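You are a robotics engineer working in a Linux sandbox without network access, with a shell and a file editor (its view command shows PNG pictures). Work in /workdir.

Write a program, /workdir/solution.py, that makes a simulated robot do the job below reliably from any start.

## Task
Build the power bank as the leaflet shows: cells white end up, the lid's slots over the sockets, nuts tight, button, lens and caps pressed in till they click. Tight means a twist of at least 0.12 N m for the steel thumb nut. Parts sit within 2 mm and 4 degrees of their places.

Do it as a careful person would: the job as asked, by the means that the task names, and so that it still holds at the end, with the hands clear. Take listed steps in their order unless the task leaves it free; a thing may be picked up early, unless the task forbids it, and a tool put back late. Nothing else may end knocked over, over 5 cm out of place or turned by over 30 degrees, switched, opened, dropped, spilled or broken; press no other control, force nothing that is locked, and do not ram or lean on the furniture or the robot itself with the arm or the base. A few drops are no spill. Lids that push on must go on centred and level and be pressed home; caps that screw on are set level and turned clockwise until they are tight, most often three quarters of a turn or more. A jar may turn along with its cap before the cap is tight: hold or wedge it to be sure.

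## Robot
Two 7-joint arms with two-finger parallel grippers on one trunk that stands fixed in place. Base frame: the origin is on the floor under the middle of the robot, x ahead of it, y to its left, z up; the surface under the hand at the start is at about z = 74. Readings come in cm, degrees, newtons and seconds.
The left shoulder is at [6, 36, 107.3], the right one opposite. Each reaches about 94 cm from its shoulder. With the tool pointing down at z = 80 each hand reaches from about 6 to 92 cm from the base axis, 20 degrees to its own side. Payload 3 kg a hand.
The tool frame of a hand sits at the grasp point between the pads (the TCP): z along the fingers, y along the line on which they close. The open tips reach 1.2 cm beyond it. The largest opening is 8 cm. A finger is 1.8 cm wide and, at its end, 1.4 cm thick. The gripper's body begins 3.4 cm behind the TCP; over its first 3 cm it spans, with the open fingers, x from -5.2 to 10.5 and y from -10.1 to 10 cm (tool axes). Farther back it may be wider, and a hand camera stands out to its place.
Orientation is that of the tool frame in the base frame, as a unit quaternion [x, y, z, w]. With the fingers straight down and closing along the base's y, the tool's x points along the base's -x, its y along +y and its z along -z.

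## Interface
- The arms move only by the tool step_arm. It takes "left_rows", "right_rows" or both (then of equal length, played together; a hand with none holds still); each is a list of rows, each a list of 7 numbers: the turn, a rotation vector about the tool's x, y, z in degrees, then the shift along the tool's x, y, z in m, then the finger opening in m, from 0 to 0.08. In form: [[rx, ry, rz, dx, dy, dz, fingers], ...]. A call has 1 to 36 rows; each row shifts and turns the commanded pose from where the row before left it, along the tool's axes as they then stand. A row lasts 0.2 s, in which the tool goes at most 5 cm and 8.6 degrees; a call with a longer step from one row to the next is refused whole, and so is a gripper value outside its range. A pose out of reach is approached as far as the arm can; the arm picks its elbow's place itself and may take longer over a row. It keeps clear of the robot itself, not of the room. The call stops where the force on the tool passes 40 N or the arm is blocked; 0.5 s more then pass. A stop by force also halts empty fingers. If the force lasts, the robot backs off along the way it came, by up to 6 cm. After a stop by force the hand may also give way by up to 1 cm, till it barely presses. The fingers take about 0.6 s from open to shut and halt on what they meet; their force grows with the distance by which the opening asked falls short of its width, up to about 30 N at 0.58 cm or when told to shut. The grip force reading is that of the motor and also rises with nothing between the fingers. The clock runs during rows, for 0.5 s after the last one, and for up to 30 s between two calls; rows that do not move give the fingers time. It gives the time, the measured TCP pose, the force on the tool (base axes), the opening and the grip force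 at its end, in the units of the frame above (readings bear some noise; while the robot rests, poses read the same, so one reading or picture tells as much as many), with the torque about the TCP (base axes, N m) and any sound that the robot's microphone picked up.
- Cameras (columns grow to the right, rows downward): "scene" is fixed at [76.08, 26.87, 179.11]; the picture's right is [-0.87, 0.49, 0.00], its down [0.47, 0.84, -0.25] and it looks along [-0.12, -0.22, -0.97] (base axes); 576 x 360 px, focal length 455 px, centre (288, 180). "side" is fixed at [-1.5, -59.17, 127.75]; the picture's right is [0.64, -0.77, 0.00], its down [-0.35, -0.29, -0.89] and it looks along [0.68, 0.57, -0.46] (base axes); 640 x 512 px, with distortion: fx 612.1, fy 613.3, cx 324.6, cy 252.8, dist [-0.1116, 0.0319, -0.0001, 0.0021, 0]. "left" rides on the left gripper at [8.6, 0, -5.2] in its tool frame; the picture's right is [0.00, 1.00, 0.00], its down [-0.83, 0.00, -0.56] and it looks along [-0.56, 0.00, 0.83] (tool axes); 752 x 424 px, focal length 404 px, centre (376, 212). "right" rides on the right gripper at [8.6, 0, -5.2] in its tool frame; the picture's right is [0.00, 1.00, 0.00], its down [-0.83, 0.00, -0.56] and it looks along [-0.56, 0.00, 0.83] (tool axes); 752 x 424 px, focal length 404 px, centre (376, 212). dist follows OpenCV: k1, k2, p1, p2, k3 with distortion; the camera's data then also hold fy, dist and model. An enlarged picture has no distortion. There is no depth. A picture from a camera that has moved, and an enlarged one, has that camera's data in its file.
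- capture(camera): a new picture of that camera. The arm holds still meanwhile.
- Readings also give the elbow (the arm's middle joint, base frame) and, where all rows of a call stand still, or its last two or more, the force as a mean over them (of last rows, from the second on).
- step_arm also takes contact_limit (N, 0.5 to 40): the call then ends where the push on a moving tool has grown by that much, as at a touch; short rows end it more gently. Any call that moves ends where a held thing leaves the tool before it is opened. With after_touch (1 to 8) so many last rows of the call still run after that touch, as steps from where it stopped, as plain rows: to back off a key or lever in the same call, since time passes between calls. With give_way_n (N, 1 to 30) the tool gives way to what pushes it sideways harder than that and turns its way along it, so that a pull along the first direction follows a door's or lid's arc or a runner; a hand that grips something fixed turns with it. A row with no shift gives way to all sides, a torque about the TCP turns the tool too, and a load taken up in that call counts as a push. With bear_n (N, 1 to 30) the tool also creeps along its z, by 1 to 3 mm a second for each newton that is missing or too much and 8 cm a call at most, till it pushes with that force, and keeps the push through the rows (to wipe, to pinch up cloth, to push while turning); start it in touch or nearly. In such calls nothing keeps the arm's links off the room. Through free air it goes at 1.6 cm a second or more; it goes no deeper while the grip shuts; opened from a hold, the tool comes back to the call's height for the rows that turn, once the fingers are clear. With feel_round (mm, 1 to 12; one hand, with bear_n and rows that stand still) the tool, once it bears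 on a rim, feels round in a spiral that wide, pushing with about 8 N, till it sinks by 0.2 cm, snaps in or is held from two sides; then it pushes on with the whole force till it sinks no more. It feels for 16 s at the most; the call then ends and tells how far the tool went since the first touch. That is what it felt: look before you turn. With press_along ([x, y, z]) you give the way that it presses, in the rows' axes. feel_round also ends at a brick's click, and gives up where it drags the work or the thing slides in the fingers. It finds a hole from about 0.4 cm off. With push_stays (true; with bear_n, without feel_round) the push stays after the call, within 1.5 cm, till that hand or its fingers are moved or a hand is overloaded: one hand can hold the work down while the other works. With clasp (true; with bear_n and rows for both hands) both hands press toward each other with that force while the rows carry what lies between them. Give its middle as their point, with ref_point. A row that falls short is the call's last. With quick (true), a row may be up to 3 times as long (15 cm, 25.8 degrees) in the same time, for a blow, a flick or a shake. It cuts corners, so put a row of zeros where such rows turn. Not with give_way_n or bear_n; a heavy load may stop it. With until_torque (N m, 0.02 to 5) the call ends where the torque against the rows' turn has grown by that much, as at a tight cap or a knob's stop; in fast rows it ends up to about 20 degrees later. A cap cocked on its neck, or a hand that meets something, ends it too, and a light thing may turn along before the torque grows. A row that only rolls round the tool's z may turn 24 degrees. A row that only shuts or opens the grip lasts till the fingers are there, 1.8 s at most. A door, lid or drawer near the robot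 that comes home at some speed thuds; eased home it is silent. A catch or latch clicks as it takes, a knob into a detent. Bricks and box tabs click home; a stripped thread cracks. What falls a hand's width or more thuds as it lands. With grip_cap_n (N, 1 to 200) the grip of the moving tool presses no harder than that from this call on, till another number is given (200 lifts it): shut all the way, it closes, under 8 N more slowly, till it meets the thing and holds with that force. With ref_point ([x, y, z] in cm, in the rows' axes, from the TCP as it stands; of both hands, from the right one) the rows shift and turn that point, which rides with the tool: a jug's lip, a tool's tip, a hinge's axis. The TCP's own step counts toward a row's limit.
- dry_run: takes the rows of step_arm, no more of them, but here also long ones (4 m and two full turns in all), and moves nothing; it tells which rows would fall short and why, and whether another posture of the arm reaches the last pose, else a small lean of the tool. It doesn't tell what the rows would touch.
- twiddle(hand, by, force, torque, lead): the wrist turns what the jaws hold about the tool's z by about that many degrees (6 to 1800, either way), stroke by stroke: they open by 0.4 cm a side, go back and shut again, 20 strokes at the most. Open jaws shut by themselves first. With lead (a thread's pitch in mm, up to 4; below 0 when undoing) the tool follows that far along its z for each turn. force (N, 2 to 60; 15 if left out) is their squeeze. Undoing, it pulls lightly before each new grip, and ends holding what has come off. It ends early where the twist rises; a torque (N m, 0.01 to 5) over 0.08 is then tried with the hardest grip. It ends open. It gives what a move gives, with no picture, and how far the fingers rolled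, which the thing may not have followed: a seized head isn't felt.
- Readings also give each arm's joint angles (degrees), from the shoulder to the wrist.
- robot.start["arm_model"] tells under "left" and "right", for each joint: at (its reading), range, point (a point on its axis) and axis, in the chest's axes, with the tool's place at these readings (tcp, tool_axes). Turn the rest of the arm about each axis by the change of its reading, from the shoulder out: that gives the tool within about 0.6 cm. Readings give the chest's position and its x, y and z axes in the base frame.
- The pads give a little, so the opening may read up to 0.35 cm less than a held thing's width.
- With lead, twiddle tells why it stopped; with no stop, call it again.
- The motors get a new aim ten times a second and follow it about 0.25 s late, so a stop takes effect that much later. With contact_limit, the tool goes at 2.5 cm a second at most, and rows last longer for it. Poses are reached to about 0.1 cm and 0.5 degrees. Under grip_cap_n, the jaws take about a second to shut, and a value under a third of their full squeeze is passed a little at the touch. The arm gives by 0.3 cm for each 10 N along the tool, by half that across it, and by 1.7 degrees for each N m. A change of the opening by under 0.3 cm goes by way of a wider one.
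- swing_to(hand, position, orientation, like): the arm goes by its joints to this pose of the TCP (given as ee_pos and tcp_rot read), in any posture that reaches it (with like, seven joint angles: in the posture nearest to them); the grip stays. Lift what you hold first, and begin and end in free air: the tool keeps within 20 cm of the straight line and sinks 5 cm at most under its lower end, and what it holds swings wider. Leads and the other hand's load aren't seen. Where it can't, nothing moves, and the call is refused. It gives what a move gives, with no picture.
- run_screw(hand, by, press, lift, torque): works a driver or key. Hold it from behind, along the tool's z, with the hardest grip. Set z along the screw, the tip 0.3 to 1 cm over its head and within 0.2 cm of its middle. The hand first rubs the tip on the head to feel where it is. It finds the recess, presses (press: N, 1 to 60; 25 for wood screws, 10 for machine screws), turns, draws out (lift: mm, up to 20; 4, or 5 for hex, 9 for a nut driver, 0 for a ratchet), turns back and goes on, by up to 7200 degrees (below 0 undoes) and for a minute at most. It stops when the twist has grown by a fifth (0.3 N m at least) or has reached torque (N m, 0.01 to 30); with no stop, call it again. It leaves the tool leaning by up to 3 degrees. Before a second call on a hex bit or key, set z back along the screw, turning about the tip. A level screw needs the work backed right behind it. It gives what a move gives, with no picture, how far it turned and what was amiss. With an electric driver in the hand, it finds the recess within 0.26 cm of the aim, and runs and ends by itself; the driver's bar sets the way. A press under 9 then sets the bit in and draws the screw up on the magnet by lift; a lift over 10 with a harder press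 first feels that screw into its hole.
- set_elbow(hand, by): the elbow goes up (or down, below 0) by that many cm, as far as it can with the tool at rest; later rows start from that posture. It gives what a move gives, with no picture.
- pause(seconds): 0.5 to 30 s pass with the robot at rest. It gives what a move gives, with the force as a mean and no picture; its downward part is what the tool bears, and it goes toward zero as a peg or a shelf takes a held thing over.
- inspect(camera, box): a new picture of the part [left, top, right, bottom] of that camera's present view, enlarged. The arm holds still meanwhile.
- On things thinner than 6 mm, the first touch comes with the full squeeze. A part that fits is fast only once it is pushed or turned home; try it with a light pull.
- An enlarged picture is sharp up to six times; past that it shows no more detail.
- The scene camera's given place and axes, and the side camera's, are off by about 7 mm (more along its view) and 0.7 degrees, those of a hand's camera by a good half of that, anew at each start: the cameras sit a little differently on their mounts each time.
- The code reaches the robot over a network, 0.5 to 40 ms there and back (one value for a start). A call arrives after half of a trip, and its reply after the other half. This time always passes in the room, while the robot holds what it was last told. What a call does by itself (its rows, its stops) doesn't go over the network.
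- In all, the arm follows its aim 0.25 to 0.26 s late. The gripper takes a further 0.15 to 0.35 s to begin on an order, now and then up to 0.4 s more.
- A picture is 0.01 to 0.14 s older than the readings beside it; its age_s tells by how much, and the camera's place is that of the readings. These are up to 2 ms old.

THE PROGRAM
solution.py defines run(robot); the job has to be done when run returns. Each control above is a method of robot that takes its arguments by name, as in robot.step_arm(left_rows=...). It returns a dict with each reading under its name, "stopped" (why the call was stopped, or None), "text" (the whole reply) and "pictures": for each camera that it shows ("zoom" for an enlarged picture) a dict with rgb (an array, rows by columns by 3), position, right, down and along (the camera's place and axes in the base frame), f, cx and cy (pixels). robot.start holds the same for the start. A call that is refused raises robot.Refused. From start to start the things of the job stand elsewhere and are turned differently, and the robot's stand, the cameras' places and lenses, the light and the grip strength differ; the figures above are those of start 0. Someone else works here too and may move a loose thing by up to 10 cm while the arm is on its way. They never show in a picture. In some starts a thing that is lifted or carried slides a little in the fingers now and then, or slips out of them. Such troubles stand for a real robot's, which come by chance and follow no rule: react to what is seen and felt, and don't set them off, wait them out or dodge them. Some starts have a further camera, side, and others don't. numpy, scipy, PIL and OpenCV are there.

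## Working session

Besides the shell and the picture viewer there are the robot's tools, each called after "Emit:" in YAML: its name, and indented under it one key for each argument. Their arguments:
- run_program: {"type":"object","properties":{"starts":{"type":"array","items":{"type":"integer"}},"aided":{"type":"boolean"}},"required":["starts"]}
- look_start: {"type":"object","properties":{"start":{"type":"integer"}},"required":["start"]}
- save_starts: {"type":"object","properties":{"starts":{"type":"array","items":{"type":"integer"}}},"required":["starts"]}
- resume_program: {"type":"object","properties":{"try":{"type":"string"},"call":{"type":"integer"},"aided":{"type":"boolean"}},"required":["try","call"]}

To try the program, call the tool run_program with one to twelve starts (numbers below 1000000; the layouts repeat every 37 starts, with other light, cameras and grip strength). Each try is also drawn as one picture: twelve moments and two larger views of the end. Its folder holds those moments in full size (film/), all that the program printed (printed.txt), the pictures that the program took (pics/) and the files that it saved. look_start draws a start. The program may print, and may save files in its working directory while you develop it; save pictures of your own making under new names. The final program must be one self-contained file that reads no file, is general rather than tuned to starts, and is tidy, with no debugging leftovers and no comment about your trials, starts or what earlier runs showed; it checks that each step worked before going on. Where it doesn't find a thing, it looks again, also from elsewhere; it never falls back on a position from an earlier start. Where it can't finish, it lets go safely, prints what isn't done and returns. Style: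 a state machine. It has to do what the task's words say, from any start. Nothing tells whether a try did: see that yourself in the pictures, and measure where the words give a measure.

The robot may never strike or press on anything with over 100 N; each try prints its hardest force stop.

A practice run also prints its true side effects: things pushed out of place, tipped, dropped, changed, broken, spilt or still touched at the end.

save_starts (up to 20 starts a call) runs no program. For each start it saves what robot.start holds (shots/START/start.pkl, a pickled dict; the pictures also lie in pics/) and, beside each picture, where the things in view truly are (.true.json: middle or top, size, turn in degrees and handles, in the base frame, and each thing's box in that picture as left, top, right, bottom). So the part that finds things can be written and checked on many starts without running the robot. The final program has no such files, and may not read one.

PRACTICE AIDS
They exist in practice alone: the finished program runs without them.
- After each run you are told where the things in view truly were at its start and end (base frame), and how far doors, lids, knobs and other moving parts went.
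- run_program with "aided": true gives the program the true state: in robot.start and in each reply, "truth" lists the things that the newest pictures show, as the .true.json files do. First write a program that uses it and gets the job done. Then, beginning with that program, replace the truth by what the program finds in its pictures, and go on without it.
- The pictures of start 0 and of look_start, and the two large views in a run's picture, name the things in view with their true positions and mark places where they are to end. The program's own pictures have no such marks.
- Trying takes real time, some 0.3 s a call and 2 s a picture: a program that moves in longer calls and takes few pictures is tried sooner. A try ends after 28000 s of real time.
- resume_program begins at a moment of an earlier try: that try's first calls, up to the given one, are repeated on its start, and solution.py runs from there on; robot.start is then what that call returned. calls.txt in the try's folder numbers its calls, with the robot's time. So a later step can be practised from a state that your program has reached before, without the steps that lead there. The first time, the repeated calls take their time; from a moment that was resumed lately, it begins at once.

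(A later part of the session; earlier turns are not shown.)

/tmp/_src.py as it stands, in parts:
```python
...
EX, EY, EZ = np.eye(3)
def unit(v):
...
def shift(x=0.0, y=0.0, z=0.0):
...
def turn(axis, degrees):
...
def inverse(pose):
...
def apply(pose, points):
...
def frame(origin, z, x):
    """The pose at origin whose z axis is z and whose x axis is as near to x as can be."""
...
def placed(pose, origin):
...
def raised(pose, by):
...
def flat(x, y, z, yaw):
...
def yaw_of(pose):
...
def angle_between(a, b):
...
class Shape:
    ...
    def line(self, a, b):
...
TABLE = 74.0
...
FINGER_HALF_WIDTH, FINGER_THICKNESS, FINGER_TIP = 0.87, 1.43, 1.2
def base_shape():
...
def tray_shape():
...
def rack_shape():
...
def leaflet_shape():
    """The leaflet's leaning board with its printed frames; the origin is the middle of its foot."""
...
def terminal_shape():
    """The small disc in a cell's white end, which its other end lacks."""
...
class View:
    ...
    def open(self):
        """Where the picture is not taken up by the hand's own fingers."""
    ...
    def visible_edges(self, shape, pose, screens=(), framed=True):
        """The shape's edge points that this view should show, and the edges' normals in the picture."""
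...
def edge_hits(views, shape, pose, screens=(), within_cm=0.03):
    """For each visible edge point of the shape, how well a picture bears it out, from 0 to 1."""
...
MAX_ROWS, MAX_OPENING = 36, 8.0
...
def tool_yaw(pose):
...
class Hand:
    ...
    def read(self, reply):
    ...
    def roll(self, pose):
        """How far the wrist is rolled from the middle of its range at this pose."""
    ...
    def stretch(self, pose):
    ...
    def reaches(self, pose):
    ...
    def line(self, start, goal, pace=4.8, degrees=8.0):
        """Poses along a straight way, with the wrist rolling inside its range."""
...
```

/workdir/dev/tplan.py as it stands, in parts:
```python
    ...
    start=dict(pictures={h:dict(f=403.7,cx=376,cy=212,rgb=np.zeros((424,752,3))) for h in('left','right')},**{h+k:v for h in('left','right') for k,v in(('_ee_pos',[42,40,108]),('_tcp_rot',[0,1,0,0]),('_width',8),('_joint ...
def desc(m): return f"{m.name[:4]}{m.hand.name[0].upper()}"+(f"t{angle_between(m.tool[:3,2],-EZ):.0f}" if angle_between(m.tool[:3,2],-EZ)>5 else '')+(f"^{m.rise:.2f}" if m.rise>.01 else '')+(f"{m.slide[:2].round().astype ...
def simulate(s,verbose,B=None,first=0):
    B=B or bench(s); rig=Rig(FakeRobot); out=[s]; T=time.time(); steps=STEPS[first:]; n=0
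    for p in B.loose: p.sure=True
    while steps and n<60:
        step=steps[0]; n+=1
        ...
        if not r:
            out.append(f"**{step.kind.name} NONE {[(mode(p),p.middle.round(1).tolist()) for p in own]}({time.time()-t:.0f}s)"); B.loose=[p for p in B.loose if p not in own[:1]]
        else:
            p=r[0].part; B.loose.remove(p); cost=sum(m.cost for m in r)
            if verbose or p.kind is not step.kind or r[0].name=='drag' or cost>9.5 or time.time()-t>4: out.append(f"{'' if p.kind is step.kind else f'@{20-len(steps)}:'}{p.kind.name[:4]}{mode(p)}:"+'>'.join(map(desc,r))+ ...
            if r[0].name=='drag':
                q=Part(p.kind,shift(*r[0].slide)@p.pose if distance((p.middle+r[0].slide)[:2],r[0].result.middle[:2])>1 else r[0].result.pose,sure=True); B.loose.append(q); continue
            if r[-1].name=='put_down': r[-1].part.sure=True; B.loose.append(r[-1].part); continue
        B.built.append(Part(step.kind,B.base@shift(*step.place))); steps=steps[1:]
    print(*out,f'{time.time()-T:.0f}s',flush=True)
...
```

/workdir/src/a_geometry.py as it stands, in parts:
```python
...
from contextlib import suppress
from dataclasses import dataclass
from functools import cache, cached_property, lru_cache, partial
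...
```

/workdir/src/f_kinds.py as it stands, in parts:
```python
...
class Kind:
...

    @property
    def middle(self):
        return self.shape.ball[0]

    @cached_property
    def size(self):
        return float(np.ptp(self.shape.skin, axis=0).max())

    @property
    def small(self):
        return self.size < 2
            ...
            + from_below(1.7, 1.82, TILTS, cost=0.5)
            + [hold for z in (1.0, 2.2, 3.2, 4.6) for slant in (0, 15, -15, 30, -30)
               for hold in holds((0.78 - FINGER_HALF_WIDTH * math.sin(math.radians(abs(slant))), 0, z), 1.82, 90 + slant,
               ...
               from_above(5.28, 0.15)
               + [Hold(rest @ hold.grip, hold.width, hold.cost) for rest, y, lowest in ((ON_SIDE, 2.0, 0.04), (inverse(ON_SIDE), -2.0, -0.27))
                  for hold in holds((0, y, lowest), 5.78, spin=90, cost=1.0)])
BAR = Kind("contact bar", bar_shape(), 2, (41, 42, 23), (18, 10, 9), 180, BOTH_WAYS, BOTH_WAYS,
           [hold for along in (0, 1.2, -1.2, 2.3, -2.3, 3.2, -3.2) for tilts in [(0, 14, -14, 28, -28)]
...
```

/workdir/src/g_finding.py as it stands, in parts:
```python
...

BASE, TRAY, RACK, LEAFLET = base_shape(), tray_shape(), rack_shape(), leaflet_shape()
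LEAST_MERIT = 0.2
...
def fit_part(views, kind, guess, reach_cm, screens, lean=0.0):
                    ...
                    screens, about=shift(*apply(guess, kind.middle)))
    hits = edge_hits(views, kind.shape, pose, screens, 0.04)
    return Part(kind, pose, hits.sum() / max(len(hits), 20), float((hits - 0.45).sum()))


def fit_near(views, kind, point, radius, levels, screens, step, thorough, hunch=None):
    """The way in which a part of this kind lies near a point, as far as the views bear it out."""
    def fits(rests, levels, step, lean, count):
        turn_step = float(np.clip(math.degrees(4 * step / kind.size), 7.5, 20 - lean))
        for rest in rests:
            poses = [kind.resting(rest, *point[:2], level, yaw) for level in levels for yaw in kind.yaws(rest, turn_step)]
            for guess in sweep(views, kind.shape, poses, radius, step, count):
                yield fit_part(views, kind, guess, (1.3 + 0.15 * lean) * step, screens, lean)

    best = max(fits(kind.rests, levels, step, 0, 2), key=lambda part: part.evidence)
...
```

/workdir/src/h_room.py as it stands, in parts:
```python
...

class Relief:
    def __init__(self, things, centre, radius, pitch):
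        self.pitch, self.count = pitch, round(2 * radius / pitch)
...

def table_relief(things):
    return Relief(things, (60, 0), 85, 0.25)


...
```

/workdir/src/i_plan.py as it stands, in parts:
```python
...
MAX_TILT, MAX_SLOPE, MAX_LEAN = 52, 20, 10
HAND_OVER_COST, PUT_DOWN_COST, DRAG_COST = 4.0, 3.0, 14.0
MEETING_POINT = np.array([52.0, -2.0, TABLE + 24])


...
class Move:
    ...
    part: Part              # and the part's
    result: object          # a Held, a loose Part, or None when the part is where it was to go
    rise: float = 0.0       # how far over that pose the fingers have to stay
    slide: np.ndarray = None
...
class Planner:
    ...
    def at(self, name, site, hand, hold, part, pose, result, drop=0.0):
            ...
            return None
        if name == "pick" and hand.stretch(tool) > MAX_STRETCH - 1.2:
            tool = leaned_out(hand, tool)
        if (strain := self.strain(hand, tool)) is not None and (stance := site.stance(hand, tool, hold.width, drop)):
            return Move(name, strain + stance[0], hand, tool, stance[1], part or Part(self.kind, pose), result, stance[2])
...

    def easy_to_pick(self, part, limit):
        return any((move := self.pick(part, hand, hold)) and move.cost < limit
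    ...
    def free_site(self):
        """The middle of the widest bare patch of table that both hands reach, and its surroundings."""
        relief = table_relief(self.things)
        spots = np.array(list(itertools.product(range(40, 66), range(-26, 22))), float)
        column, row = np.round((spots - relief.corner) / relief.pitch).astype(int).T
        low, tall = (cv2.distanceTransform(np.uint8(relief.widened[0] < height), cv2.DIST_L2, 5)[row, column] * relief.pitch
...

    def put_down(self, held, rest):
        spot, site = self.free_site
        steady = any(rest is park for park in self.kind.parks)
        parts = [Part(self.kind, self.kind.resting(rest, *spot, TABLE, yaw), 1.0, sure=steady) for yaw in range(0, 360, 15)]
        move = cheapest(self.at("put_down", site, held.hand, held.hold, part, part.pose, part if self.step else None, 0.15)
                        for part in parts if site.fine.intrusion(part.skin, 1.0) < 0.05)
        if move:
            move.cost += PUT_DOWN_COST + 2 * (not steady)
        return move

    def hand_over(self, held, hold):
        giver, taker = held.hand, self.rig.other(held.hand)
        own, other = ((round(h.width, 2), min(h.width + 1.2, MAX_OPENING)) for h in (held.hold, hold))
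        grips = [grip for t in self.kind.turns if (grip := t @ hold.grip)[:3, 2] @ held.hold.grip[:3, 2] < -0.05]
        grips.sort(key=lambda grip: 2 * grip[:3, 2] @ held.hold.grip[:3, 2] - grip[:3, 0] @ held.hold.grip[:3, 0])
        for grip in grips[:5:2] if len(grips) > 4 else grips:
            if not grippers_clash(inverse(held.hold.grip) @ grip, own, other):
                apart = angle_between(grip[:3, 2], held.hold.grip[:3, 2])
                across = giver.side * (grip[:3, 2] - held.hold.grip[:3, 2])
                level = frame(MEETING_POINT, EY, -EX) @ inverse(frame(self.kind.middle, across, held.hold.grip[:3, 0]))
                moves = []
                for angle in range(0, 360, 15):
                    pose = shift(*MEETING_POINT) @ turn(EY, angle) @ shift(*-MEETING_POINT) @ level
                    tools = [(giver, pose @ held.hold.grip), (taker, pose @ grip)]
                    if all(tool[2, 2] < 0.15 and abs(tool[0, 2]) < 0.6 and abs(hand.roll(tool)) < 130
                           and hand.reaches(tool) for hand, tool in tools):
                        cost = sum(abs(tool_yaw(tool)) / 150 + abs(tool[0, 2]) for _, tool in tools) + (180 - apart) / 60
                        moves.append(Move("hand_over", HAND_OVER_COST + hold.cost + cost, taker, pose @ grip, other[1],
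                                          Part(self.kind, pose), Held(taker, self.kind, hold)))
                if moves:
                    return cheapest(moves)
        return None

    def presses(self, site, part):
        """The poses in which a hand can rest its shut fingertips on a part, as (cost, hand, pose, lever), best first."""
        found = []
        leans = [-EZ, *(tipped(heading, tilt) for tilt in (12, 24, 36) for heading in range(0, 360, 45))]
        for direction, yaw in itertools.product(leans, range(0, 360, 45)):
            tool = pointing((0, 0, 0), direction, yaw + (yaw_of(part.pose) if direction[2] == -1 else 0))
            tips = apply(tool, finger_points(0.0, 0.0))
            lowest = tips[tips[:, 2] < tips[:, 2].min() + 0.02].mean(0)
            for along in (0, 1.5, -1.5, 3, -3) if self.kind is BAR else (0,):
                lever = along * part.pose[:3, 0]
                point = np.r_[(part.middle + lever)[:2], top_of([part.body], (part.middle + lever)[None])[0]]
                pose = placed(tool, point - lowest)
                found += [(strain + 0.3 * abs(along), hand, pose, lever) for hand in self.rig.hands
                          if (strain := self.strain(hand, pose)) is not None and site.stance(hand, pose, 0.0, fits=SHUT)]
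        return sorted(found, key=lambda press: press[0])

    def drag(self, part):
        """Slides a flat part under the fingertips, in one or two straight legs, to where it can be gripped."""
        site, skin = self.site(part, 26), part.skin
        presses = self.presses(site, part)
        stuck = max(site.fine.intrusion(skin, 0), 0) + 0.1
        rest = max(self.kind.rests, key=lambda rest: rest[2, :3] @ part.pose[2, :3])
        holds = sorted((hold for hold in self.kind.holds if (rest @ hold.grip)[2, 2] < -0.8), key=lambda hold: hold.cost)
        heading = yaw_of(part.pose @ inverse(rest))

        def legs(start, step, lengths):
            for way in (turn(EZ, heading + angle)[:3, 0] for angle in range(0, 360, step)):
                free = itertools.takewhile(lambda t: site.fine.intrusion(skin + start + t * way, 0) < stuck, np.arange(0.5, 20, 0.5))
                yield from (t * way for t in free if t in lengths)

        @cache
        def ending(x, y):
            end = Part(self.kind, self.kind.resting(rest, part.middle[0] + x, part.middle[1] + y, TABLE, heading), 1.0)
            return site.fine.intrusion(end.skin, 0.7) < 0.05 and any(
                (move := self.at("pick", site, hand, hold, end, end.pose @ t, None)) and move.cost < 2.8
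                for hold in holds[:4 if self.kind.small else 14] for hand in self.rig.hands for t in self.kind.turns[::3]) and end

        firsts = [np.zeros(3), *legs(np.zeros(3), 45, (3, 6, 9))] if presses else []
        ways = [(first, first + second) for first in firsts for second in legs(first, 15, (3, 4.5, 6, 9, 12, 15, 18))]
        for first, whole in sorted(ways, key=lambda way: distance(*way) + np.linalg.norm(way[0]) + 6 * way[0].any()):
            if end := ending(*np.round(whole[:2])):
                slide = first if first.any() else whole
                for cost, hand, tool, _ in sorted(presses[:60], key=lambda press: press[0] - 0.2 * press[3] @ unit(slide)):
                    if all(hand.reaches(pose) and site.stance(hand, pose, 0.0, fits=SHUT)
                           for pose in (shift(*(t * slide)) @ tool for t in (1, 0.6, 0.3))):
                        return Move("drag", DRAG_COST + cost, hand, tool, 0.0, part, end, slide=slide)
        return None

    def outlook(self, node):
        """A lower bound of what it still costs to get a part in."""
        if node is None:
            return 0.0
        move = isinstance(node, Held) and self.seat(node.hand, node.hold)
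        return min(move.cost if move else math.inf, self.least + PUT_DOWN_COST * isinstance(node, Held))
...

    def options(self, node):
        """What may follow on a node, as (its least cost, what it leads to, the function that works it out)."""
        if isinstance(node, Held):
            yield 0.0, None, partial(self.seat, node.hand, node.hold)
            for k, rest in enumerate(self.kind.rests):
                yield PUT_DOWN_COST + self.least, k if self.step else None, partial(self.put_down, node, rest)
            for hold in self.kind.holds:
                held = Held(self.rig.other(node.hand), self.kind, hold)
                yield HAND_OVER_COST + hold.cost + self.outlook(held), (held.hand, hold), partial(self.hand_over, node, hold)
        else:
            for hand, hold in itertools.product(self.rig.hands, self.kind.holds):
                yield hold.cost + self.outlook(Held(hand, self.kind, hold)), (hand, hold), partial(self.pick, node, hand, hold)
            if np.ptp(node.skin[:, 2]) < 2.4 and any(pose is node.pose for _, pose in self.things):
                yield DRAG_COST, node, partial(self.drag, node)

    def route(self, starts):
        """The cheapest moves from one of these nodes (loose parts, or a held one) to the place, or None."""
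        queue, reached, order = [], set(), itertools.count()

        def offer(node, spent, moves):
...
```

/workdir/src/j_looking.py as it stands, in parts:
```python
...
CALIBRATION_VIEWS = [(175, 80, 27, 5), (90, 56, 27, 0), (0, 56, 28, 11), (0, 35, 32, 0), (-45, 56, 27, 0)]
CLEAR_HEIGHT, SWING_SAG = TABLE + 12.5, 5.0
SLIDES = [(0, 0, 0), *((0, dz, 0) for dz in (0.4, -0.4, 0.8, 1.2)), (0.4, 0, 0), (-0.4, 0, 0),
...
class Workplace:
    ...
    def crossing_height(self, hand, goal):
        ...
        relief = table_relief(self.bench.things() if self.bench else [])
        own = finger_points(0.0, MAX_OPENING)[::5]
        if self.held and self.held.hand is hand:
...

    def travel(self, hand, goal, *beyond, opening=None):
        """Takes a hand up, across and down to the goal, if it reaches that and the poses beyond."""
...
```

```bash
cd /workdir; cat > dev/ed.py <<'EOF'
def sub(path, old, new, count=1):
    path='/workdir/'+path; s=open(path).read()
    assert s.count(old)>=1, (path, old[:70])
    assert count!=1 or s.count(old)==1, ('many', path, old[:70])
    open(path,'w').write(s.replace(old,new))
def between(path, a, b, new):
    path='/workdir/'+path; s=open(path).read(); i=s.index(a); j=s.index(b,i) if b else len(s)
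    open(path,'w').write(s[:i]+new+s[j:])
EOF
python3 - <<'EOF'
exec(open('/workdir/dev/ed.py').read())
P='src/f_kinds.py'
between(P,"               + [Hold(rest @ hold.grip, hold.width","BAR = Kind",'''               + [Hold(turn(EX, -90 * side) @ hold.grip, hold.width, hold.cost) for side in (1, -1) for lowest in (0.04, -0.1)
                  for hold in holds((-2.0 * side, 0, lowest), 5.78, spin=90, cost=1.2 + 2 * lowest)])
''')
P='src/i_plan.py'
sub(P,'''HAND_OVER_COST, PUT_DOWN_COST, DRAG_COST = 4.0, 3.0, 14.0
MEETING_POINT = np.array([52.0, -2.0, TABLE + 24])
''','''HAND_OVER_COST, PUT_DOWN_COST, SNATCH_COST, DRAG_COST = 4.0, 3.0, 6.0, 22.0
MEETING_POINT = np.array([52.0, -2.0, TABLE + 14])
''')
sub(P,'''    result: object          # a Held, a loose Part, or None when the part is where it was to go
''','''    result: object          # a Held, a loose Part, or None where the plan ends
''')
sub(P,'''        if name == "pick" and hand.stretch(tool)''','''        if name == "pick" and hand.stretch(tool)''')
sub(P,'''        relief = table_relief(self.things)
        spots = np.array(list(itertools.product(range(40, 66), range(-26, 22))), float)
''','''        relief, spots = self.relief, np.array(list(itertools.product(range(40, 66), range(-26, 22))), float)
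''')
sub(P,'''    @cached_property
    def free_site(self):''','''    @cached_property
    def relief(self):
        return table_relief(self.things)

    @cached_property
    def free_site(self):''')
between(P,"    def put_down(self, held, rest):","    def hand_over(self",'''    def put_down(self, held, rest):
        spot, site = self.free_site
        steady, rough = any(rest is park for park in self.kind.parks), held.hold.lay is not None
        parts = [Part(self.kind, self.kind.resting(rest, *spot, TABLE, yaw), 1.0, sure=steady, leeway=0.25 * self.kind.size * rough)
                 for yaw in range(0, 360, 15)]
        move = cheapest(self.at("put_down", site, held.hand, held.hold, part, part.pose, part if self.step and not rough else None,
                                0.6 if rough else 0.15) for part in parts if site.fine.intrusion(part.skin, 1.0) < 0.05)
        if move:
            move.cost += PUT_DOWN_COST + 2 * (not steady)
        return move

''')
between(P,"    def hand_over(self, held, hold):","    def presses(self",'''    def hand_over(self, held, hold):
        giver, taker = held.hand, self.rig.other(held.hand)
        own, other = ((round(h.width, 2), min(h.width + 1.2, MAX_OPENING)) for h in (held.hold, hold))
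        grips = [grip for t in self.kind.turns if (grip := t @ hold.grip)[:3, 2] @ held.hold.grip[:3, 2] < 0.05]
        grips.sort(key=lambda grip: 2 * grip[:3, 2] @ held.hold.grip[:3, 2] - grip[:3, 0] @ held.hold.grip[:3, 0])
        for grip in grips[:5:2] if len(grips) > 4 else grips:
            if not grippers_clash(inverse(held.hold.grip) @ grip, own, other):
                apart = angle_between(grip[:3, 2], held.hold.grip[:3, 2])
                across = giver.side * (grip[:3, 2] - held.hold.grip[:3, 2])
                level = frame(MEETING_POINT, EY, -EX) @ inverse(frame(self.kind.middle, across, held.hold.grip[:3, 0]))
                moves = []
                for angle in range(0, 360, 15):
                    pose = shift(*MEETING_POINT) @ turn(EY, angle) @ shift(*-MEETING_POINT) @ level
                    tools = [(giver, pose @ held.hold.grip), (taker, pose @ grip)]
                    if all(tool[2, 2] < 0.15 and abs(tool[0, 2]) < 0.6 and abs(hand.roll(tool)) < 130 for hand, tool in tools):
                        rise = max(0.0, *(self.relief.shortfall(body_points(hand, tool @ shift(0, 0, -back)), LOW_HEIGHT)
                                          for hand, tool in tools for back in (0, 11)))
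                        if all(hand.reaches(raised(tool, rise)) for hand, tool in tools):
                            cost = sum(abs(tool_yaw(tool)) / 150 + abs(tool[0, 2]) for _, tool in tools) + (180 - apart) / 60
                            moves.append(Move("hand_over", HAND_OVER_COST + hold.cost + cost + rise / 20, taker, raised(pose @ grip, rise),
                                              other[1], Part(self.kind, raised(pose, rise)), Held(taker, self.kind, hold)))
                if moves:
                    return cheapest(moves)
        return None

    def snatch(self, part, site=None, step=15, tilts=TILTS):
        """The best way to get hold of a flat part anyhow, square to it or not, so as to take it to the bare patch."""
        site, skin, moves = site or self.site(part), part.skin, []
        for yaw, share in itertools.product(range(0, 180, step), (0, 0.2, -0.2) if self.kind.small else (0, 0.18, -0.18, 0.33, -0.33)):
            level = flat(*part.middle[:2], 0, yaw_of(part.pose) + yaw) @ shift(share * self.kind.size)
            points = apply(inverse(level), skin)
            points = points[np.abs(points[:, 0]) < FINGER_HALF_WIDTH + 0.1]
            if not len(points) or points[:, 0].min() > -0.3 or points[:, 0].max() < 0.3:
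                continue
            (_, left, low), (_, right, high) = points.min(0), points.max(0)
            width = round(right - left, 1)
            for hold in from_above(0.12, width, tilts) if width < min(2.5 * self.kind.breadth, MAX_OPENING - 1) else []:
                for hand in self.rig.hands:
                    move = self.at("pick", site, hand, hold, part, level @ shift(0, (left + right) / 2, low), None,
                                   max(0.45 * (high - low) - 0.12, 0))
                    if move:
                        move.cost += hold.cost + 3 * abs(share) + 0.5 * max(width - self.kind.breadth, 0)
                        moves.append(move)
        if move := cheapest(moves):
            move.tool, move.rise, move.cost = raised(move.tool, move.rise), 0.0, move.cost + SNATCH_COST
            width = move.opening - 2 * FITS[-1][0]
            move.result = Held(move.hand, self.kind, Hold(inverse(part.pose) @ move.tool, width, 0.0, lay=placed(part.pose, 0)))
        return move

''')
between(P,"    def drag(self, part):","    def outlook(self",'''    def drag(self, part):
        """Slides a flat part under the fingertips toward where it can be gripped, one or two straight legs away."""
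        site, skin = self.site(part, 26), part.skin
        presses = self.presses(site, part)
        stuck = max(site.fine.intrusion(skin, 0), 0) + 0.1
        rest = max(self.kind.rests, key=lambda rest: rest[2, :3] @ part.pose[2, :3])
        heading = yaw_of(part.pose @ inverse(rest))

        def legs(start, step, lengths):
            for way in (turn(EZ, heading + angle)[:3, 0] for angle in range(0, 360, step)):
                free = itertools.takewhile(lambda t: site.fine.intrusion(skin + start + t * way, 0) < stuck, np.arange(0.5, 20, 0.5))
                yield from (t * way for t in free if t in lengths)

        @cache
        def ending(x, y):
            end = Part(self.kind, self.kind.resting(rest, part.middle[0] + x, part.middle[1] + y, TABLE, heading))
            move = site.fine.intrusion(end.skin, 0.7) < 0.05 and self.snatch(end, site, 45, (0, 28, -28))
            return move.cost - SNATCH_COST if move else math.inf

        @cache
        def sliding(*slide):
            for cost, hand, tool, _ in sorted(presses[:60], key=lambda press: press[0] - 0.2 * press[3] @ unit(slide)):
                if all(hand.reaches(pose) and site.stance(hand, pose, 0.0, fits=SHUT)
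                       for pose in (shift(*(t * np.array(slide))) @ tool for t in (1, 0.6, 0.3))):
                    return Move("drag", DRAG_COST + cost, hand, tool, 0.0, part, None, slide=np.array(slide))
            return None

        firsts = [np.zeros(3), *legs(np.zeros(3), 45, (3, 6, 9))] if presses else []
        ways = [(0.15 * (np.linalg.norm(first) + np.linalg.norm(second)) + first.any(), first if first.any() else second, first + second)
                for first in firsts for second in legs(first, 15, (3, 4.5, 6, 9, 12, 15, 18))]
        least, best = math.inf, None
        for effort, slide, whole in sorted(ways, key=lambda way: way[0]):
            if effort < least and (cost := effort + ending(*np.round(whole[:2] / 1.5) * 1.5)) < least and (move := sliding(*slide)):
                least, best = cost, move
        return best

''')
between(P,"    def options(self, node):","    def route(self",'''    def options(self, node):
        """What may follow on a node, as (its least cost, what it leads to, the function that works it out)."""
        if isinstance(node, Part):
            for hand, hold in itertools.product(self.rig.hands, self.kind.holds):
                yield hold.cost + self.outlook(Held(hand, self.kind, hold)), (hand, hold), partial(self.pick, node, hand, hold)
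            if np.ptp(node.skin[:, 2]) < 4 and any(pose is node.pose for _, pose in self.things):
                yield SNATCH_COST + PUT_DOWN_COST + self.least, node, partial(self.snatch, node)
                yield DRAG_COST, None, partial(self.drag, node)
        elif node.hold.lay is not None:
            yield PUT_DOWN_COST + self.least, None, partial(self.put_down, node, node.hold.lay)
        else:
            yield 0.0, None, partial(self.seat, node.hand, node.hold)
            for k, rest in enumerate(self.kind.rests):
                yield PUT_DOWN_COST + self.least, k if self.step else None, partial(self.put_down, node, rest)
            for hold in self.kind.holds:
                held = Held(self.rig.other(node.hand), self.kind, hold)
                yield HAND_OVER_COST + hold.cost + self.outlook(held), (held.hand, hold), partial(self.hand_over, node, hold)

''')
P='src/h_room.py'
sub(P,'''class Relief:
''','''CLEAR_HEIGHT, LOW_HEIGHT = TABLE + 12.5, TABLE + 8.5    # above all that stands on the table, and above every loose part


class Relief:
''')
sub(P,'''

def table_relief(things):''','''
    def shortfall(self, points, floor):
        """How far the points would have to rise to be well clear of it all, and above the floor."""
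        return max(2 + self.intrusion(points, 2), floor - points[:, 2].min())


def table_relief(things):''')
P='src/f_kinds.py'
sub(P,'''    @property
    def small(self):''','''    @cached_property
    def breadth(self):
        return float(np.ptp(self.shape.skin, axis=0)[:2].min() if self.size > 2 else self.size)

    @property
    def small(self):''')
P='src/j_looking.py'
sub(P,"CLEAR_HEIGHT, SWING_SAG = TABLE + 12.5, 5.0","SWING_SAG = 5.0")
between(P,"        own = finger_points(0.0, MAX_OPENING)[::5]","    def travel(",'''        own, floor = finger_points(0.0, MAX_OPENING)[::5], CLEAR_HEIGHT
        if self.held and self.held.hand is hand:
            own, floor = np.vstack([own, apply(inverse(self.held.hold.grip), self.held.kind.shape.skin)]), LOW_HEIGHT
        start, end = (placed(pose, (*pose[:2, 3], floor)) for pose in (hand.aim, goal))
        return self.headroom + floor + max(relief.shortfall(np.vstack([body_points(hand, pose), apply(pose, own)]), floor)
                                           for pose in [start, *hand.line(start, end, pace=3, degrees=15)])

''')
EOF
sed -i 's/^def desc(m): return f"{m.name\[:4\]}/def desc(m): return f"{"snat" if getattr(getattr(m.result,"hold",0),"lay",None) is not None else m.name[:4]}/' dev/tplan.py; python3 --version; grep -n "def desc" dev/tplan.py
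```

```text
Python 3.13.15
4:def desc(m): return f"{"snat" if getattr(getattr(m.result,"hold",0),"lay",None) is not None else m.name[:4]}{m.hand.name[0].upper()}"+(f"t{angle_between(m.tool[:3,2],-EZ):.0f}" if angle_between(m.tool[:3,2],-EZ)>5 else '')+(f"^{m.rise:.2f}" if m.rise>.01 else '')+(f"{m.slide[:2].round().astype(int).tolist()}" if m.name=='drag' else '')
```

```bash
cd /workdir; python3 - <<'EOF'
exec(open('/workdir/dev/ed.py').read())
P='src/i_plan.py'
between(P,"            width = round(right - left, 1)\n","    def presses(self",'''            width, between = round(right - left, 1), inverse(part.pose) @ level @ shift(0, (left + right) / 2, low)
            extra = SNATCH_COST + 3 * abs(share) + 0.5 * max(width - self.kind.breadth, 0)
            for plain in from_above(0.12, width, tilts) if width < min(2.5 * self.kind.breadth, MAX_OPENING - 1) else []:
                hold = Hold(between @ plain.grip, width, plain.cost + extra, lay=placed(part.pose, 0))
                for hand in self.rig.hands:
                    if move := self.at("pick", site, hand, hold, part, part.pose, Held(hand, self.kind, hold), max(0.45 * (high - low) - 0.12, 0)):
                        move.cost += hold.cost
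                        moves.append(move)
        return cheapest(moves)

''')
EOF
export OMP_NUM_THREADS=1; (python3 dev/tplan.py $(seq 185 200) > /tmp/tp1.txt 2>&1 &  python3 dev/tplan.py $(seq 201 215) > /tmp/tp2.txt 2>&1; wait); cat /tmp/tp1.txt /tmp/tp2.txt | cut -c1-600
```

```text
185 cont+z:snatRt7>put_Rt7=14.9 6s
186 **cap NONE [('+z', [78.2, -5.0, 74.5])](1s) 15s
Traceback (most recent call last):
  File "/workdir/dev/tplan.py", line 22, in <module>
    for s in sys.argv[1:]: simulate(abs(int(s)),int(s)<0)
                           ~~~~~~~~^^^^^^^^^^^^^^^^^^^^^^
  File "/workdir/dev/tplan.py", line 17, in simulate
    q=Part(p.kind,shift(*r[0].slide)@p.pose if distance((p.middle+r[0].slide)[:2],r[0].result.middle[:2])>1 else r[0].result.pose,sure=True); B.loose.append(q); continue
                                                                                  ^^^^^^^^^^^^^^^^^^
AttributeError: 'NoneType' object has no attribute 'middle'
201 **nut NONE [('+y', [97.2, -41.5, 74.9])](0s) 5s
202 cell+z:pickRt13>put_Rt7>pickR>carrR^1.25=9.7 cont+z~40:snatR>put_R=12.4 cont+z~40:snatR>put_R=11.0 cont+z~40:snatL>put_L=11.0 cont+z~40:snatL>put_L=11.0 cont+z~40:snatL>put_L=11.0 cont+z~40:snatL>put_L=11.0 cont+z~40:snatL>put_L=11.0 cont+z~40:snatL>put_L=11.0 cont+z~40:snatL>put_L=11.0 cont+z~40:snatL>put_L=11.0 cont+z~40:snatL>put_L=11.0 cont+z~40:snatL>put_L=11.0 cont+z~40:snatL>put_L=11.0 cont+z~40:snatL>put_L=11.0 cont+z~40:snatL>put_L=11.0 cont+z~40:snatL>put_L=11.0 cont+z~40:snatL>put_L=11.0 cont+z~40:snatL>put_L=11.0 cont+z~40:snatL>put_L=11.0 cont+z~40:snatL>put_L=11.0 cont+z~40:s
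203 @0:cont+z:snatLt7>put_Lt7=13.7 @0:cap-z:snatLt20^0.30>put_Lt28=18.7 @0:nut-z:pickL>put_L=6.2 7s
204 5s
205 @0:cont+z:snatR>put_R=12.9 **cell NONE [](0s) nut+y:snatR^0.07>put_R=11.2 nut+y:snatR>put_R=11.0 nut+y:snatR>put_R=11.0 nut+y:snatR>put_R=11.0 nut+y:snatR>put_R=11.0 nut+y:snatR>put_R=11.0 nut+y:snatR>put_R=11.0 nut+y:snatR>put_R=11.0 nut+y:snatR>put_R=11.0 nut+y:snatR>put_R=11.0 nut+y:snatR>put_R=11.0 nut+y:snatR>put_R=11.0 nut+y:snatR>put_R=11.0 nut+y:snatR>put_R=11.0 nut+y:snatR>put_R=11.0 nut+y:snatR>put_R=11.0 nut+y:snatR>put_R=11.0 nut+y:snatR>put_R=11.0 nut+y:snatR>put_R=11.0 nut+y:snatR>put_R=11.0 nut+y:snatR>put_R=11.0 nut+y:snatR>put_R=11.0 nut+y:snatR>put_R=11.0 nut+y:snatR>put_
206 @0:slee+z:pickR>put_R=3.2 @0:cap+z:snatR^0.11>put_R=12.1 cell+z:pickLt33>put_Lt28>pickR>carrR^1.25=12.1 cell+z:pickRt32>put_Rt28>pickR>carrR^1.25=12.3 lens+y:snatL>put_L=11.1 lens+y:pickL>handRt48>carrRt7=10.2 **cap NONE [('+z', [93.3, -48.5, 74.5])](0s) 11s
207 butt-z:pickRt40>handLt90>carrLt28=11.1 **cap NONE [](0s) 6s
Traceback (most recent call last):
  File "/workdir/dev/tplan.py", line 22, in <module>
    for s in sys.argv[1:]: simulate(abs(int(s)),int(s)<0)
                           ~~~~~~~~^^^^^^^^^^^^^^^^^^^^^^
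  File "/workdir/dev/tplan.py", line 17, in simulate
    q=Part(p.kind,shift(*r[0].slide)@p.pose if distance((p.middle+r[0].slide)[:2],r[0].result.middle[:2])>1 else r[0].result.pose,sure=True); B.loose.append(q); continue
                                                                                  ^^^^^^^^^^^^^^^^^^
AttributeError: 'NoneType' object has no attribute 'middle'
```

```bash
cd /workdir; python3 - <<'EOF'
exec(open('/workdir/dev/ed.py').read())
sub('src/i_plan.py',"4.0, 3.0, 6.0, 22.0","4.0, 3.0, 14.0, 32.0")
between('dev/tplan.py',"            if r[0].name=='drag':\n","        B.built.append",'''            def settle(q):
                rest=max(q.kind.rests,key=lambda rest:rest[2,:3]@q.pose[2,:3]); return Part(q.kind,q.kind.resting(rest,*q.middle[:2],TABLE,yaw_of(q.pose@inverse(rest))),sure=True)
            if r[0].name=='drag': B.loose.append(settle(Part(p.kind,shift(*r[0].slide)@p.pose))); continue
            if r[-1].name=='put_down': B.loose.append(settle(r[-1].part)); continue
''')
sub('dev/tplan.py',"    for p in B.loose: p.sure=True\n","""    B.loose=[p for p in B.loose if not(p.kind is NUT and p.middle[0]>94 and abs(p.middle[1])>40)]
    for p in B.loose:
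        p.sure=True
        if p.kind is CELL and p.pose[2,2]>.99 and p.pose[2,3]<73.97: p.pose[2,3]=74
""")
sub('dev/tplan.py','''            out.append(f"**{step''','''            if own: out.append(f"**{step''')
sub('dev/tplan.py','''({time.time()-t:.0f}s)"); B.loose=[p''','''({time.time()-t:.0f}s)")
            B.loose=[p''')
sub('dev/tplan.py','n<60','n<36')
EOF
cat > dev/tp <<'EOF'
#!/bin/bash
export OMP_NUM_THREADS=1; cd /workdir
L=$(ls data/bench*.pkl | sed -E 's/.*bench([0-9]+).pkl/\1/')
(python3 dev/tplan.py $(echo "$L" | awk 'NR%2') > /tmp/tp1.txt 2>&1 &  python3 dev/tplan.py $(echo "$L" | awk 'NR%2==0') > /tmp/tp2.txt 2>&1; wait); sort /tmp/tp1.txt /tmp/tp2.txt | cut -c1-${W:-420}
EOF
chmod +x dev/tp; dev/tp
```

```text
185 cont+z:snatRt7>put_Rt7=22.9 6s
186 **cap NONE [('+z', [78.2, -5.0, 74.5])](1s) 16s
187 @0:cap+z:pickLt6>put_Lt7=5.4 cont+z:dragR[-2, -2]=32.1 **contact bar NONE [('+z', [94.3, -37.8, 74.4])](0s) 9s
188 7s
189 cont+z:pickLt28>put_Lt28>pickR>carrR^0.61=10.0 6s
190 cell+z:pickLt21>put_Lt15>pickR>carrR^1.25=10.5 7s
191 @0:cont+z~8:snatRt28^0.34>put_Rt28=26.8 5s
192 @0:nut+z:dragRt24[-1, 3]=35.6(4s) @0:nut+z:pickR>put_R=4.4 cont+z:snatRt16^0.04>put_Rt15=23.5 slee+y:pickLt50>put_Lt40>pickL>carrL=11.1 11s
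193 @0:cap-z:pickL>put_L=4.2 @0:slee+z:pickRt5>put_R=5.0 @0:lens-z:snatR^0.48>put_R=23.0 12s
194 6s
195 @0:cap+z:snatRt7^0.17>put_Rt7=23.0 6s
196 @0:lens-z:pickRt7>put_Rt7=4.4 6s
197 @0:cont+z:pickR>put_R=3.8 cont+z:snatRt7>put_Rt7=22.3 6s
198 cell+z:pickLt42>put_Lt40>pickR>carrR^1.25=12.7 @9:cap+y:snatRt7^0.06>put_Rt7=21.4 cap+y:snatR>put_R=19.0 cap+y:snatR>put_R=19.0 cap+y:snatR>put_R=19.0 cap+y:snatR>put_R=19.0 cap+y:snatR>put_R=19.0 cap+y:snatR>put_R=19.0 cap+y:snatR>put_R=19.0 cap+y:snatR>put_R=19.0 cap+y:snatR>put_R=19.0 cap+y:snatR>put_R=19.0 cap+y:snatR>put_R=19.0 cap+y:snatR>put_R=19.0 cap+y:snatR>put_R=19.0 cap+y:snatR>put_R=19.0 cap+y:snatR>
199 cell+z:pickR>carrR=1.3(5s) cell+z:pickR>carrR=1.7(5s) cell+z:pickR>carrR=2.1(4s) **nut NONE [('+z', [66.9, 8.5, 74.6])](1s) 36s
200 @0:lens-z:pickRt17>put_Rt7=7.8 cell+z:pickRt23>put_Rt15>pickR>carrR^1.25=10.8 cap+z:pickLt28>put_Lt28>pickR>carrR=9.6 8s
201 5s
202 cell+z:pickRt13>put_Rt7>pickR>carrR^1.25=9.7(3s) cont+z~40:snatR>put_R=20.4 cont-z:snatRt28^0.19>put_Rt28=27.6 cap+z:pickRt40>put_Rt40>pickR>carrR=10.9 35s
203 @0:cont+z:snatLt7>put_Lt7=21.7 @0:cap-z:snatLt20^0.30>put_Lt28=26.7 @0:nut-z:pickL>put_L=6.2 7s
204 6s
205 @0:cont+z:snatR>put_R=20.9 nut+y:pickR>handLt48>put_Lt7>pickR>carrR=13.0 8s
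206 @0:slee+z:pickR>put_R=3.2 @0:cap+z:snatR^0.11>put_R=20.1 cell+z:pickLt33>put_Lt28>pickR>carrR^1.25=12.1 cell+z:pickRt32>put_Rt28>pickR>carrR^1.25=12.3 lens+y:pickL>handRt82>carrRt28=11.5 **cap NONE [('+z', [93.3, -48.5, 74.5])](0s) 11s
207 butt-z:pickRt40>handLt90>carrLt28=11.1 6s
208 @0:lens-z:pickRt28>put_Rt28=8.8 @0:nut+y:dragRt24[3, -1]=35.2 @0:nut+y:snatR>put_R=19.8 nut+y:pickR>handLt48>handRt90>carrR=14.4 10s
209 cell+z:pickRt23>put_Rt15>pickR>carrR^1.25=10.5 cont+z:snatRt15^0.12>put_Rt7=23.7 7s
210 5s
211 @0:cap+z:pickLt28>put_Lt28=7.0 5s
212 5s
213 @0:cont+z:snatRt8^0.05>put_Rt7=21.9 **nut NONE [('+y~21', [48.1, 8.2, 75.0])](1s) 8s
214 @0:cap+z:pickLt15>put_Lt15=5.2 6s
215 cont+z:snatRt10^0.18>put_R=22.9 5s
```

```bash
cd /workdir; export OMP_NUM_THREADS=1; cat > /tmp/a.py <<'EOF'
exec(open('/workdir/dev/tplan.py').read())
rig=Rig(FakeRobot)
def at_step(s,k):
    B=bench(s); B.loose=[]; B.built=[Part(st.kind,B.base@shift(*st.place)) for st in STEPS[:k]]; return B
for s in (188,204):
  for k in (0,4,7,8,9,11,12,13,14,16,17,18,19):
    st=STEPS[k]; kind=st.kind
    rests=kind.rests+([INVERTED] if kind is CELL else [])
    for rest in rests[1:]:
        B=at_step(s,k); p=Part(kind,kind.resting(rest,55,-20,74,37),1,sure=True); B.loose=[p]
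        t=time.time(); r=next_route(rig,B,STEPS[k:],B.base,None)
        print(s,k,kind.name,mode(p),r and '>'.join(map(desc,r))+f"={sum(m.cost for m in r):.1f}",f'{time.time()-t:.1f}s',flush=True)
EOF
python3 /tmp/a.py; python3 dev/lk.py 039_start250:148,160,228
```

```text
188 0 cell +y snatL>put_L=20.7 0.6s
188 0 cell -z pickR>handLt90>carrL=5.1 0.5s
188 4 cell +y snatL>put_L=20.7 0.6s
188 4 cell -z pickL>handRt90>carrR=5.1 0.5s
188 7 cell +y snatL>put_L=20.7 0.6s
188 7 cell -z pickL>handRt90>carrR^1.25=8.7 0.6s
188 8 charging board +y None 1.0s
188 8 charging board -y None 1.3s
188 9 contact bar -z pickL>handRt90>carrR^0.32=7.7 0.4s
188 11 socket board -z snatL>put_L=20.5 0.5s
188 12 sleeve +y pickRt50>put_Rt40>pickR>carrR=11.0 0.3s
188 12 sleeve -x pickLt50>put_Lt40>pickR>carrR=9.6 0.2s
188 13 lid -z snatR>put_R=20.5 0.3s
188 14 nut -z pickR>handLt90>carrL=7.1 0.6s
188 14 nut +y snatRt28^0.51>put_Rt28=24.9 0.6s
188 14 nut +y~34 snatRt28^0.51>put_Rt28=24.9 0.8s
188 16 button -z pickR>handLt90>carrL=7.1 0.8s
188 16 button +y snatLt25^0.21>put_Lt28=25.9 0.8s
188 16 button +y~34 snatLt25^0.21>put_Lt28=26.0 0.8s
188 17 lens -z pickL>handRt90>carrR=7.2 0.7s
188 17 lens +y snatRt28^0.51>put_Rt28=25.0 0.8s
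188 17 lens +y~34 snatRt28^0.51>put_Rt28=24.9 0.9s
188 18 cap -z snatRt15^0.42>put_Rt15=24.6 0.5s
188 18 cap +y snatLt25^0.21>put_Lt28=26.0 0.5s
188 18 cap +y~34 snatLt25^0.22>put_Lt28=26.0 0.5s
188 18 cap -x snatRt28^0.51>put_Rt28=24.9 0.4s
188 19 cap -z snatRt15^0.42>put_Rt15=24.6 0.5s
188 19 cap +y snatLt25^0.21>put_Lt28=26.0 0.5s
188 19 cap +y~34 snatLt25^0.22>put_Lt28=26.0 0.5s
188 19 cap -x snatRt28^0.51>put_Rt28=24.9 0.4s
204 0 cell +y pickLt12>handRt45>carrRt15^0.16=12.8 0.4s
204 0 cell -z pickR>handLt90>carrL=5.6 0.5s
204 4 cell +y pickLt12>handRt45>carrRt15=11.8 0.3s
204 4 cell -z pickR>handLt90>carrL=5.1 0.5s
204 7 cell +y pickLt12>handRt45>put_Rt15>pickR>carrR^1.25=18.6 0.7s
204 7 cell -z pickL>handRt90>carrR^1.25=8.8 0.5s
204 8 charging board +y None 1.1s
204 8 charging board -y None 1.5s
204 9 contact bar -z pickR>handLt90>carrL^0.32=7.3 0.5s
204 11 socket board -z pickR>handLt90>carrL^0.70=8.3 0.2s
204 12 sleeve +y pickRt50>put_Rt40>pickR>carrR=11.5 0.3s
204 12 sleeve -x pickRt50>put_Rt40>pickR>carrR=9.3 0.2s
204 13 lid -z snatR>put_R=20.1 0.3s
204 14 nut -z pickR>handLt90>carrL=4.9 0.6s
204 14 nut +y pickL>handRt48>put_Rt7>pickL>carrL=12.8 2.1s
204 14 nut +y~34 snatR>put_R=19.3 0.7s
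204 16 button -z pickR>handLt90>carrL=5.2 0.9s
204 16 button +y pickR>handLt48>carrLt7=9.8 1.0s
204 16 button +y~34 snatR>put_R=19.4 0.8s
204 17 lens -z pickL>handRt90>carrR=5.4 1.1s
204 17 lens +y pickL>handRt48>carrRt7=9.4 0.8s
204 17 lens +y~34 snatR>put_R=19.3 0.8s
204 18 cap -z pickR>handLt90>carrL=5.4 0.4s
204 18 cap +y snatR>put_R=19.4 0.5s
204 18 cap +y~34 snatR>put_R=19.5 0.5s
204 18 cap -x pickR>handLt45>carrL=9.4 0.6s
204 19 cap -z pickL>handRt90>carrR=6.9 0.6s
204 19 cap +y snatR>put_R=19.4 0.4s
204 19 cap +y~34 snatR>put_R=19.5 0.4s
204 19 cap -x pickR>handLt53>carrLt15^0.12=10.6 0.6s
```

View /workdir/v/a.png

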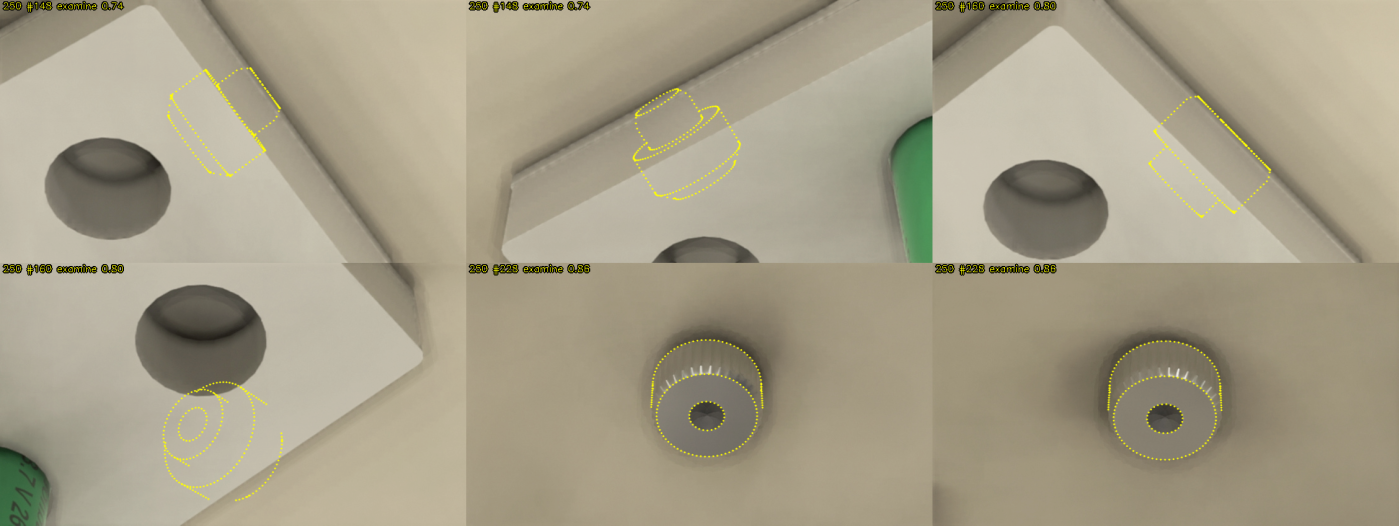

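```bash
cd /workdir; python3 - <<'EOF'
exec(open('/workdir/dev/ed.py').read())
P='src/g_finding.py'
sub(P,'''    hits = edge_hits(views, kind.shape, pose, screens, 0.04)
    return Part(kind, pose, hits.sum() / max(len(hits), 20), float((hits - 0.45).sum()))
''','''    hits = edge_hits(views, kind.shape, pose, screens, 0.04)
    unscreened = sum(len(view.visible_edges(kind.shape, pose)[0]) for view in views)
    return Part(kind, pose, hits.sum() / max(len(hits), 0.65 * unscreened, 20), float((hits - 0.45).sum()))


def right_way_round(views, part, screens):
    """The part, turned end for end if it is a cell whose white end shows at the other end."""
    if part.kind is CELL:
        poses = part.pose, part.pose @ CELL.end_for_end
        as_thought, other_way = ((edge_hits(views, TERMINAL, pose, screens, 0.05) - 0.45).sum() for pose in poses)
        part.pose = poses[int(other_way > as_thought + 2)]
    return part
''')
sub(P,'''BASE, TRAY, RACK, LEAFLET = base_shape(), tray_shape(), rack_shape(), leaflet_shape()''','''BASE, TRAY, RACK, LEAFLET, TERMINAL = base_shape(), tray_shape(), rack_shape(), leaflet_shape(), terminal_shape()''')
P='src/i_plan.py'
between(P,'''        if (strain := self.strain(hand, tool)) is not None and (stance''',"    def easy_to_pick",'''        if (strain := self.strain(hand, tool)) is None or not (stance := site.stance(hand, tool, hold.width, drop)):
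            return None
        cost, opening, rise = stance
        if name == "pick" and rise:
            tool, rise = raised(tool, rise), 0.0
            result = Held(hand, self.kind, replace(hold, grip=inverse(pose) @ tool))
        return Move(name, strain + cost, hand, tool, opening, part or Part(self.kind, pose), result, rise)

    def pick(self, part, hand, hold):
        site, held, best = self.site(part), Held(hand, self.kind, hold), None
        drop = 0.3 if abs(part.pose[2, 2]) < 0.9 else 0.0
        moves = filter(None, (self.at("pick", site, hand, hold, part, part.pose @ t, held, drop) for t in self.kind.turns))
        for move in sorted(moves, key=lambda move: move.cost):
            if best is None or move.cost + hold.cost < best.cost:
                move.cost += hold.cost + 3 * part.hidden((hover_over(move.tool) @ hand.mount)[:3, 3], site.things)
                best = cheapest([best, move])
        return best

''')
sub('src/a_geometry.py',"import dataclass","import dataclass, replace")
P='src/f_kinds.py'
sub(P,"for z in (1.0, 2.2, 3.2, 4.6) for slant in (0, 15, -15, 30, -30)","for z in (1.0, 2.2, 3.2, 4.6, 5.5) for slant in (0, 15, -15, 30, -30, -43)")
EOF
export OMP_NUM_THREADS=1; cat > dev/trest.py <<'EOF'
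exec(open('/workdir/dev/tplan.py').read())
rig=Rig(FakeRobot)
def at_step(s,k):
    B=bench(s); B.loose=[]; B.built=[Part(st.kind,B.base@shift(*st.place)) for st in STEPS[:k]]; return B
if sys.argv[0].endswith('trest.py'):
 for s in map(int,sys.argv[1].split(',')):
  for k in map(int,sys.argv[2].split(',')):
    st=STEPS[k]; kind=st.kind
    rests=kind.rests+([INVERTED] if kind is CELL else [])
    for rest in rests[1:]:
      out=[]
      for yaw in (37,120,200,290):
        B=at_step(s,k); p=Part(kind,kind.resting(rest,50,-10,74,yaw),1,sure=True); B.loose=[p]
        t=time.time(); r=next_route(rig,B,STEPS[k:],B.base,None)
        out.append(r and '>'.join(map(desc,r)).replace('pick','p').replace('hand','H').replace('carr','c').replace('put_','D')+f"={sum(m.cost for m in r):.0f}"+(f'({time.time()-t:.0f}s)' if time.time()-t>2 else ''))
      print(s,k,kind.name[:4],mode(p),*out,flush=True)
EOF
python3 dev/trest.py 204 0,7,8,9,11,12,13,14,16,17,18
```

```text
204 0 cell +y pR>HLt48>cLt7=9 pR>HLt48>cLt7=9 pR>HLt48>cLt7=9 pLt43>DLt47>pL>cL=9
204 0 cell -z pR>HLt90>cL=6 pR>HLt90>cL=6 pR>HLt90>cL=6 pR>HLt90>cL=6
204 7 cell +y pLt15>HRt52>cR^1.25=12 pRt43>DRt47>pR>cR^1.25=12 pRt43>DRt47>pR>cR^1.25=12 pLt43>DLt47>pR>cR^1.25=12
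204 7 cell -z pL>HRt90>cR^1.25=9 pL>HRt90>cR^1.25=9 pL>HRt90>cR^1.25=9 pL>HRt90>cR^1.25=9
204 8 char +y pL>HRt45>cR^1.32=12 pR>HLt45>cL^1.32=12 pR>HLt45>cL^1.32=12 pL>HRt45>cR^1.32=13
204 8 char -y pR>HLt45>cL^1.32=12 pL>HRt45>cR^1.32=12 pL>HRt45>cR^1.32=11 pR>HLt45>cL^1.32=12
204 9 cont -z pR>HLt90>cL^0.32=7 pL>HRt90>cR^0.32=7 pR>HLt90>cL^0.32=7 pL>HRt90>cR^0.32=7
204 11 sock -z pR>HLt90>cL^0.70=7 pL>HRt90>cR^0.70=7 pL>HRt90>cR^0.70=8 pR>HLt90>cL^0.70=8
204 12 slee +y pRt50>DRt40>pL>cL=11 pRt50>DRt40>pL>cL=11 pRt50>DRt40>pL>cL=11 pRt50>DRt40>pR>cR=11
204 12 slee -x pLt50>DLt40>pL>cL=9 pRt50>DRt40>pL>cL=9 pLt50>DLt40>pL>cL=9 pRt50>DRt40>pR>cR=9
204 13 lid -z pR>HLt90>cL=6 pL>HRt90>cR=6 pL>HRt90>cR=6 pR>HLt90>cL=6
204 14 nut -z pR>HLt90>cL=5 pR>HLt90>cL=5 pR>HLt90>cL=5 pR>HLt90>cL=5
204 14 nut +y pRt18>HLt54>cL=10 pRt18>HLt54>cL=10 pRt18>HLt54>cL=10 pRt18>HLt54>cL=10
204 14 nut +y~34 pLt28>DLt28>pL>cL=7 pRt49>DRt7>pL>cL=6 pRt49>DRt7>pL>cL=6 pLt49>DLt7>pL>cL=6
204 16 butt -z pR>HLt90>cL=5 pR>HLt90>cL=5 pR>HLt90>cL=5 pR>HLt90>cL=5
204 16 butt +y pR>HLt48>cLt7=10 pR>HLt48>cLt7=9 pR>HLt48>cLt7=9 pR>HLt48>cLt7=10
204 16 butt +y~34 pLt28>cLt28=4 pLt41>cLt15=3 pRt28>cRt28=3 pLt41>cLt15=3
204 17 lens -z pL>HRt90>cR=5 pL>HRt90>cR=5 pL>HRt90>cR=5 pL>HRt90>cR=5
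204 17 lens +y pL>HRt48>cRt7=9 pL>HRt48>cRt7=10 pR>HLt48>cLt7=10 pL>HRt48>cRt7=10
204 17 lens +y~34 pRt28>cRt28=4 pRt41>cRt15=3 pRt41>cRt15=3 pRt41>cRt15=3
204 18 cap -z pR>HLt90>cL=5 pR>HLt90>cL=5 pR>HLt90>cL=5 pR>HLt90>cL=5
204 18 cap +y pL>HRt45>cR=12 pR>HLt45>cL=11 pR>HLt45>cL=11 pL>HRt45>cR=12
204 18 cap +y~34 pRt16>DRt40>pL>cL=9 pLt28>cLt28^0.37=7 pLt28>cLt28^0.37=6 pRt28>cRt28^0.37=7
204 18 cap -x pR>HLt45>cL=9 pR>HLt45>cL=10 pR>HLt45>cL=10 pL>HRt45>cR=10
```

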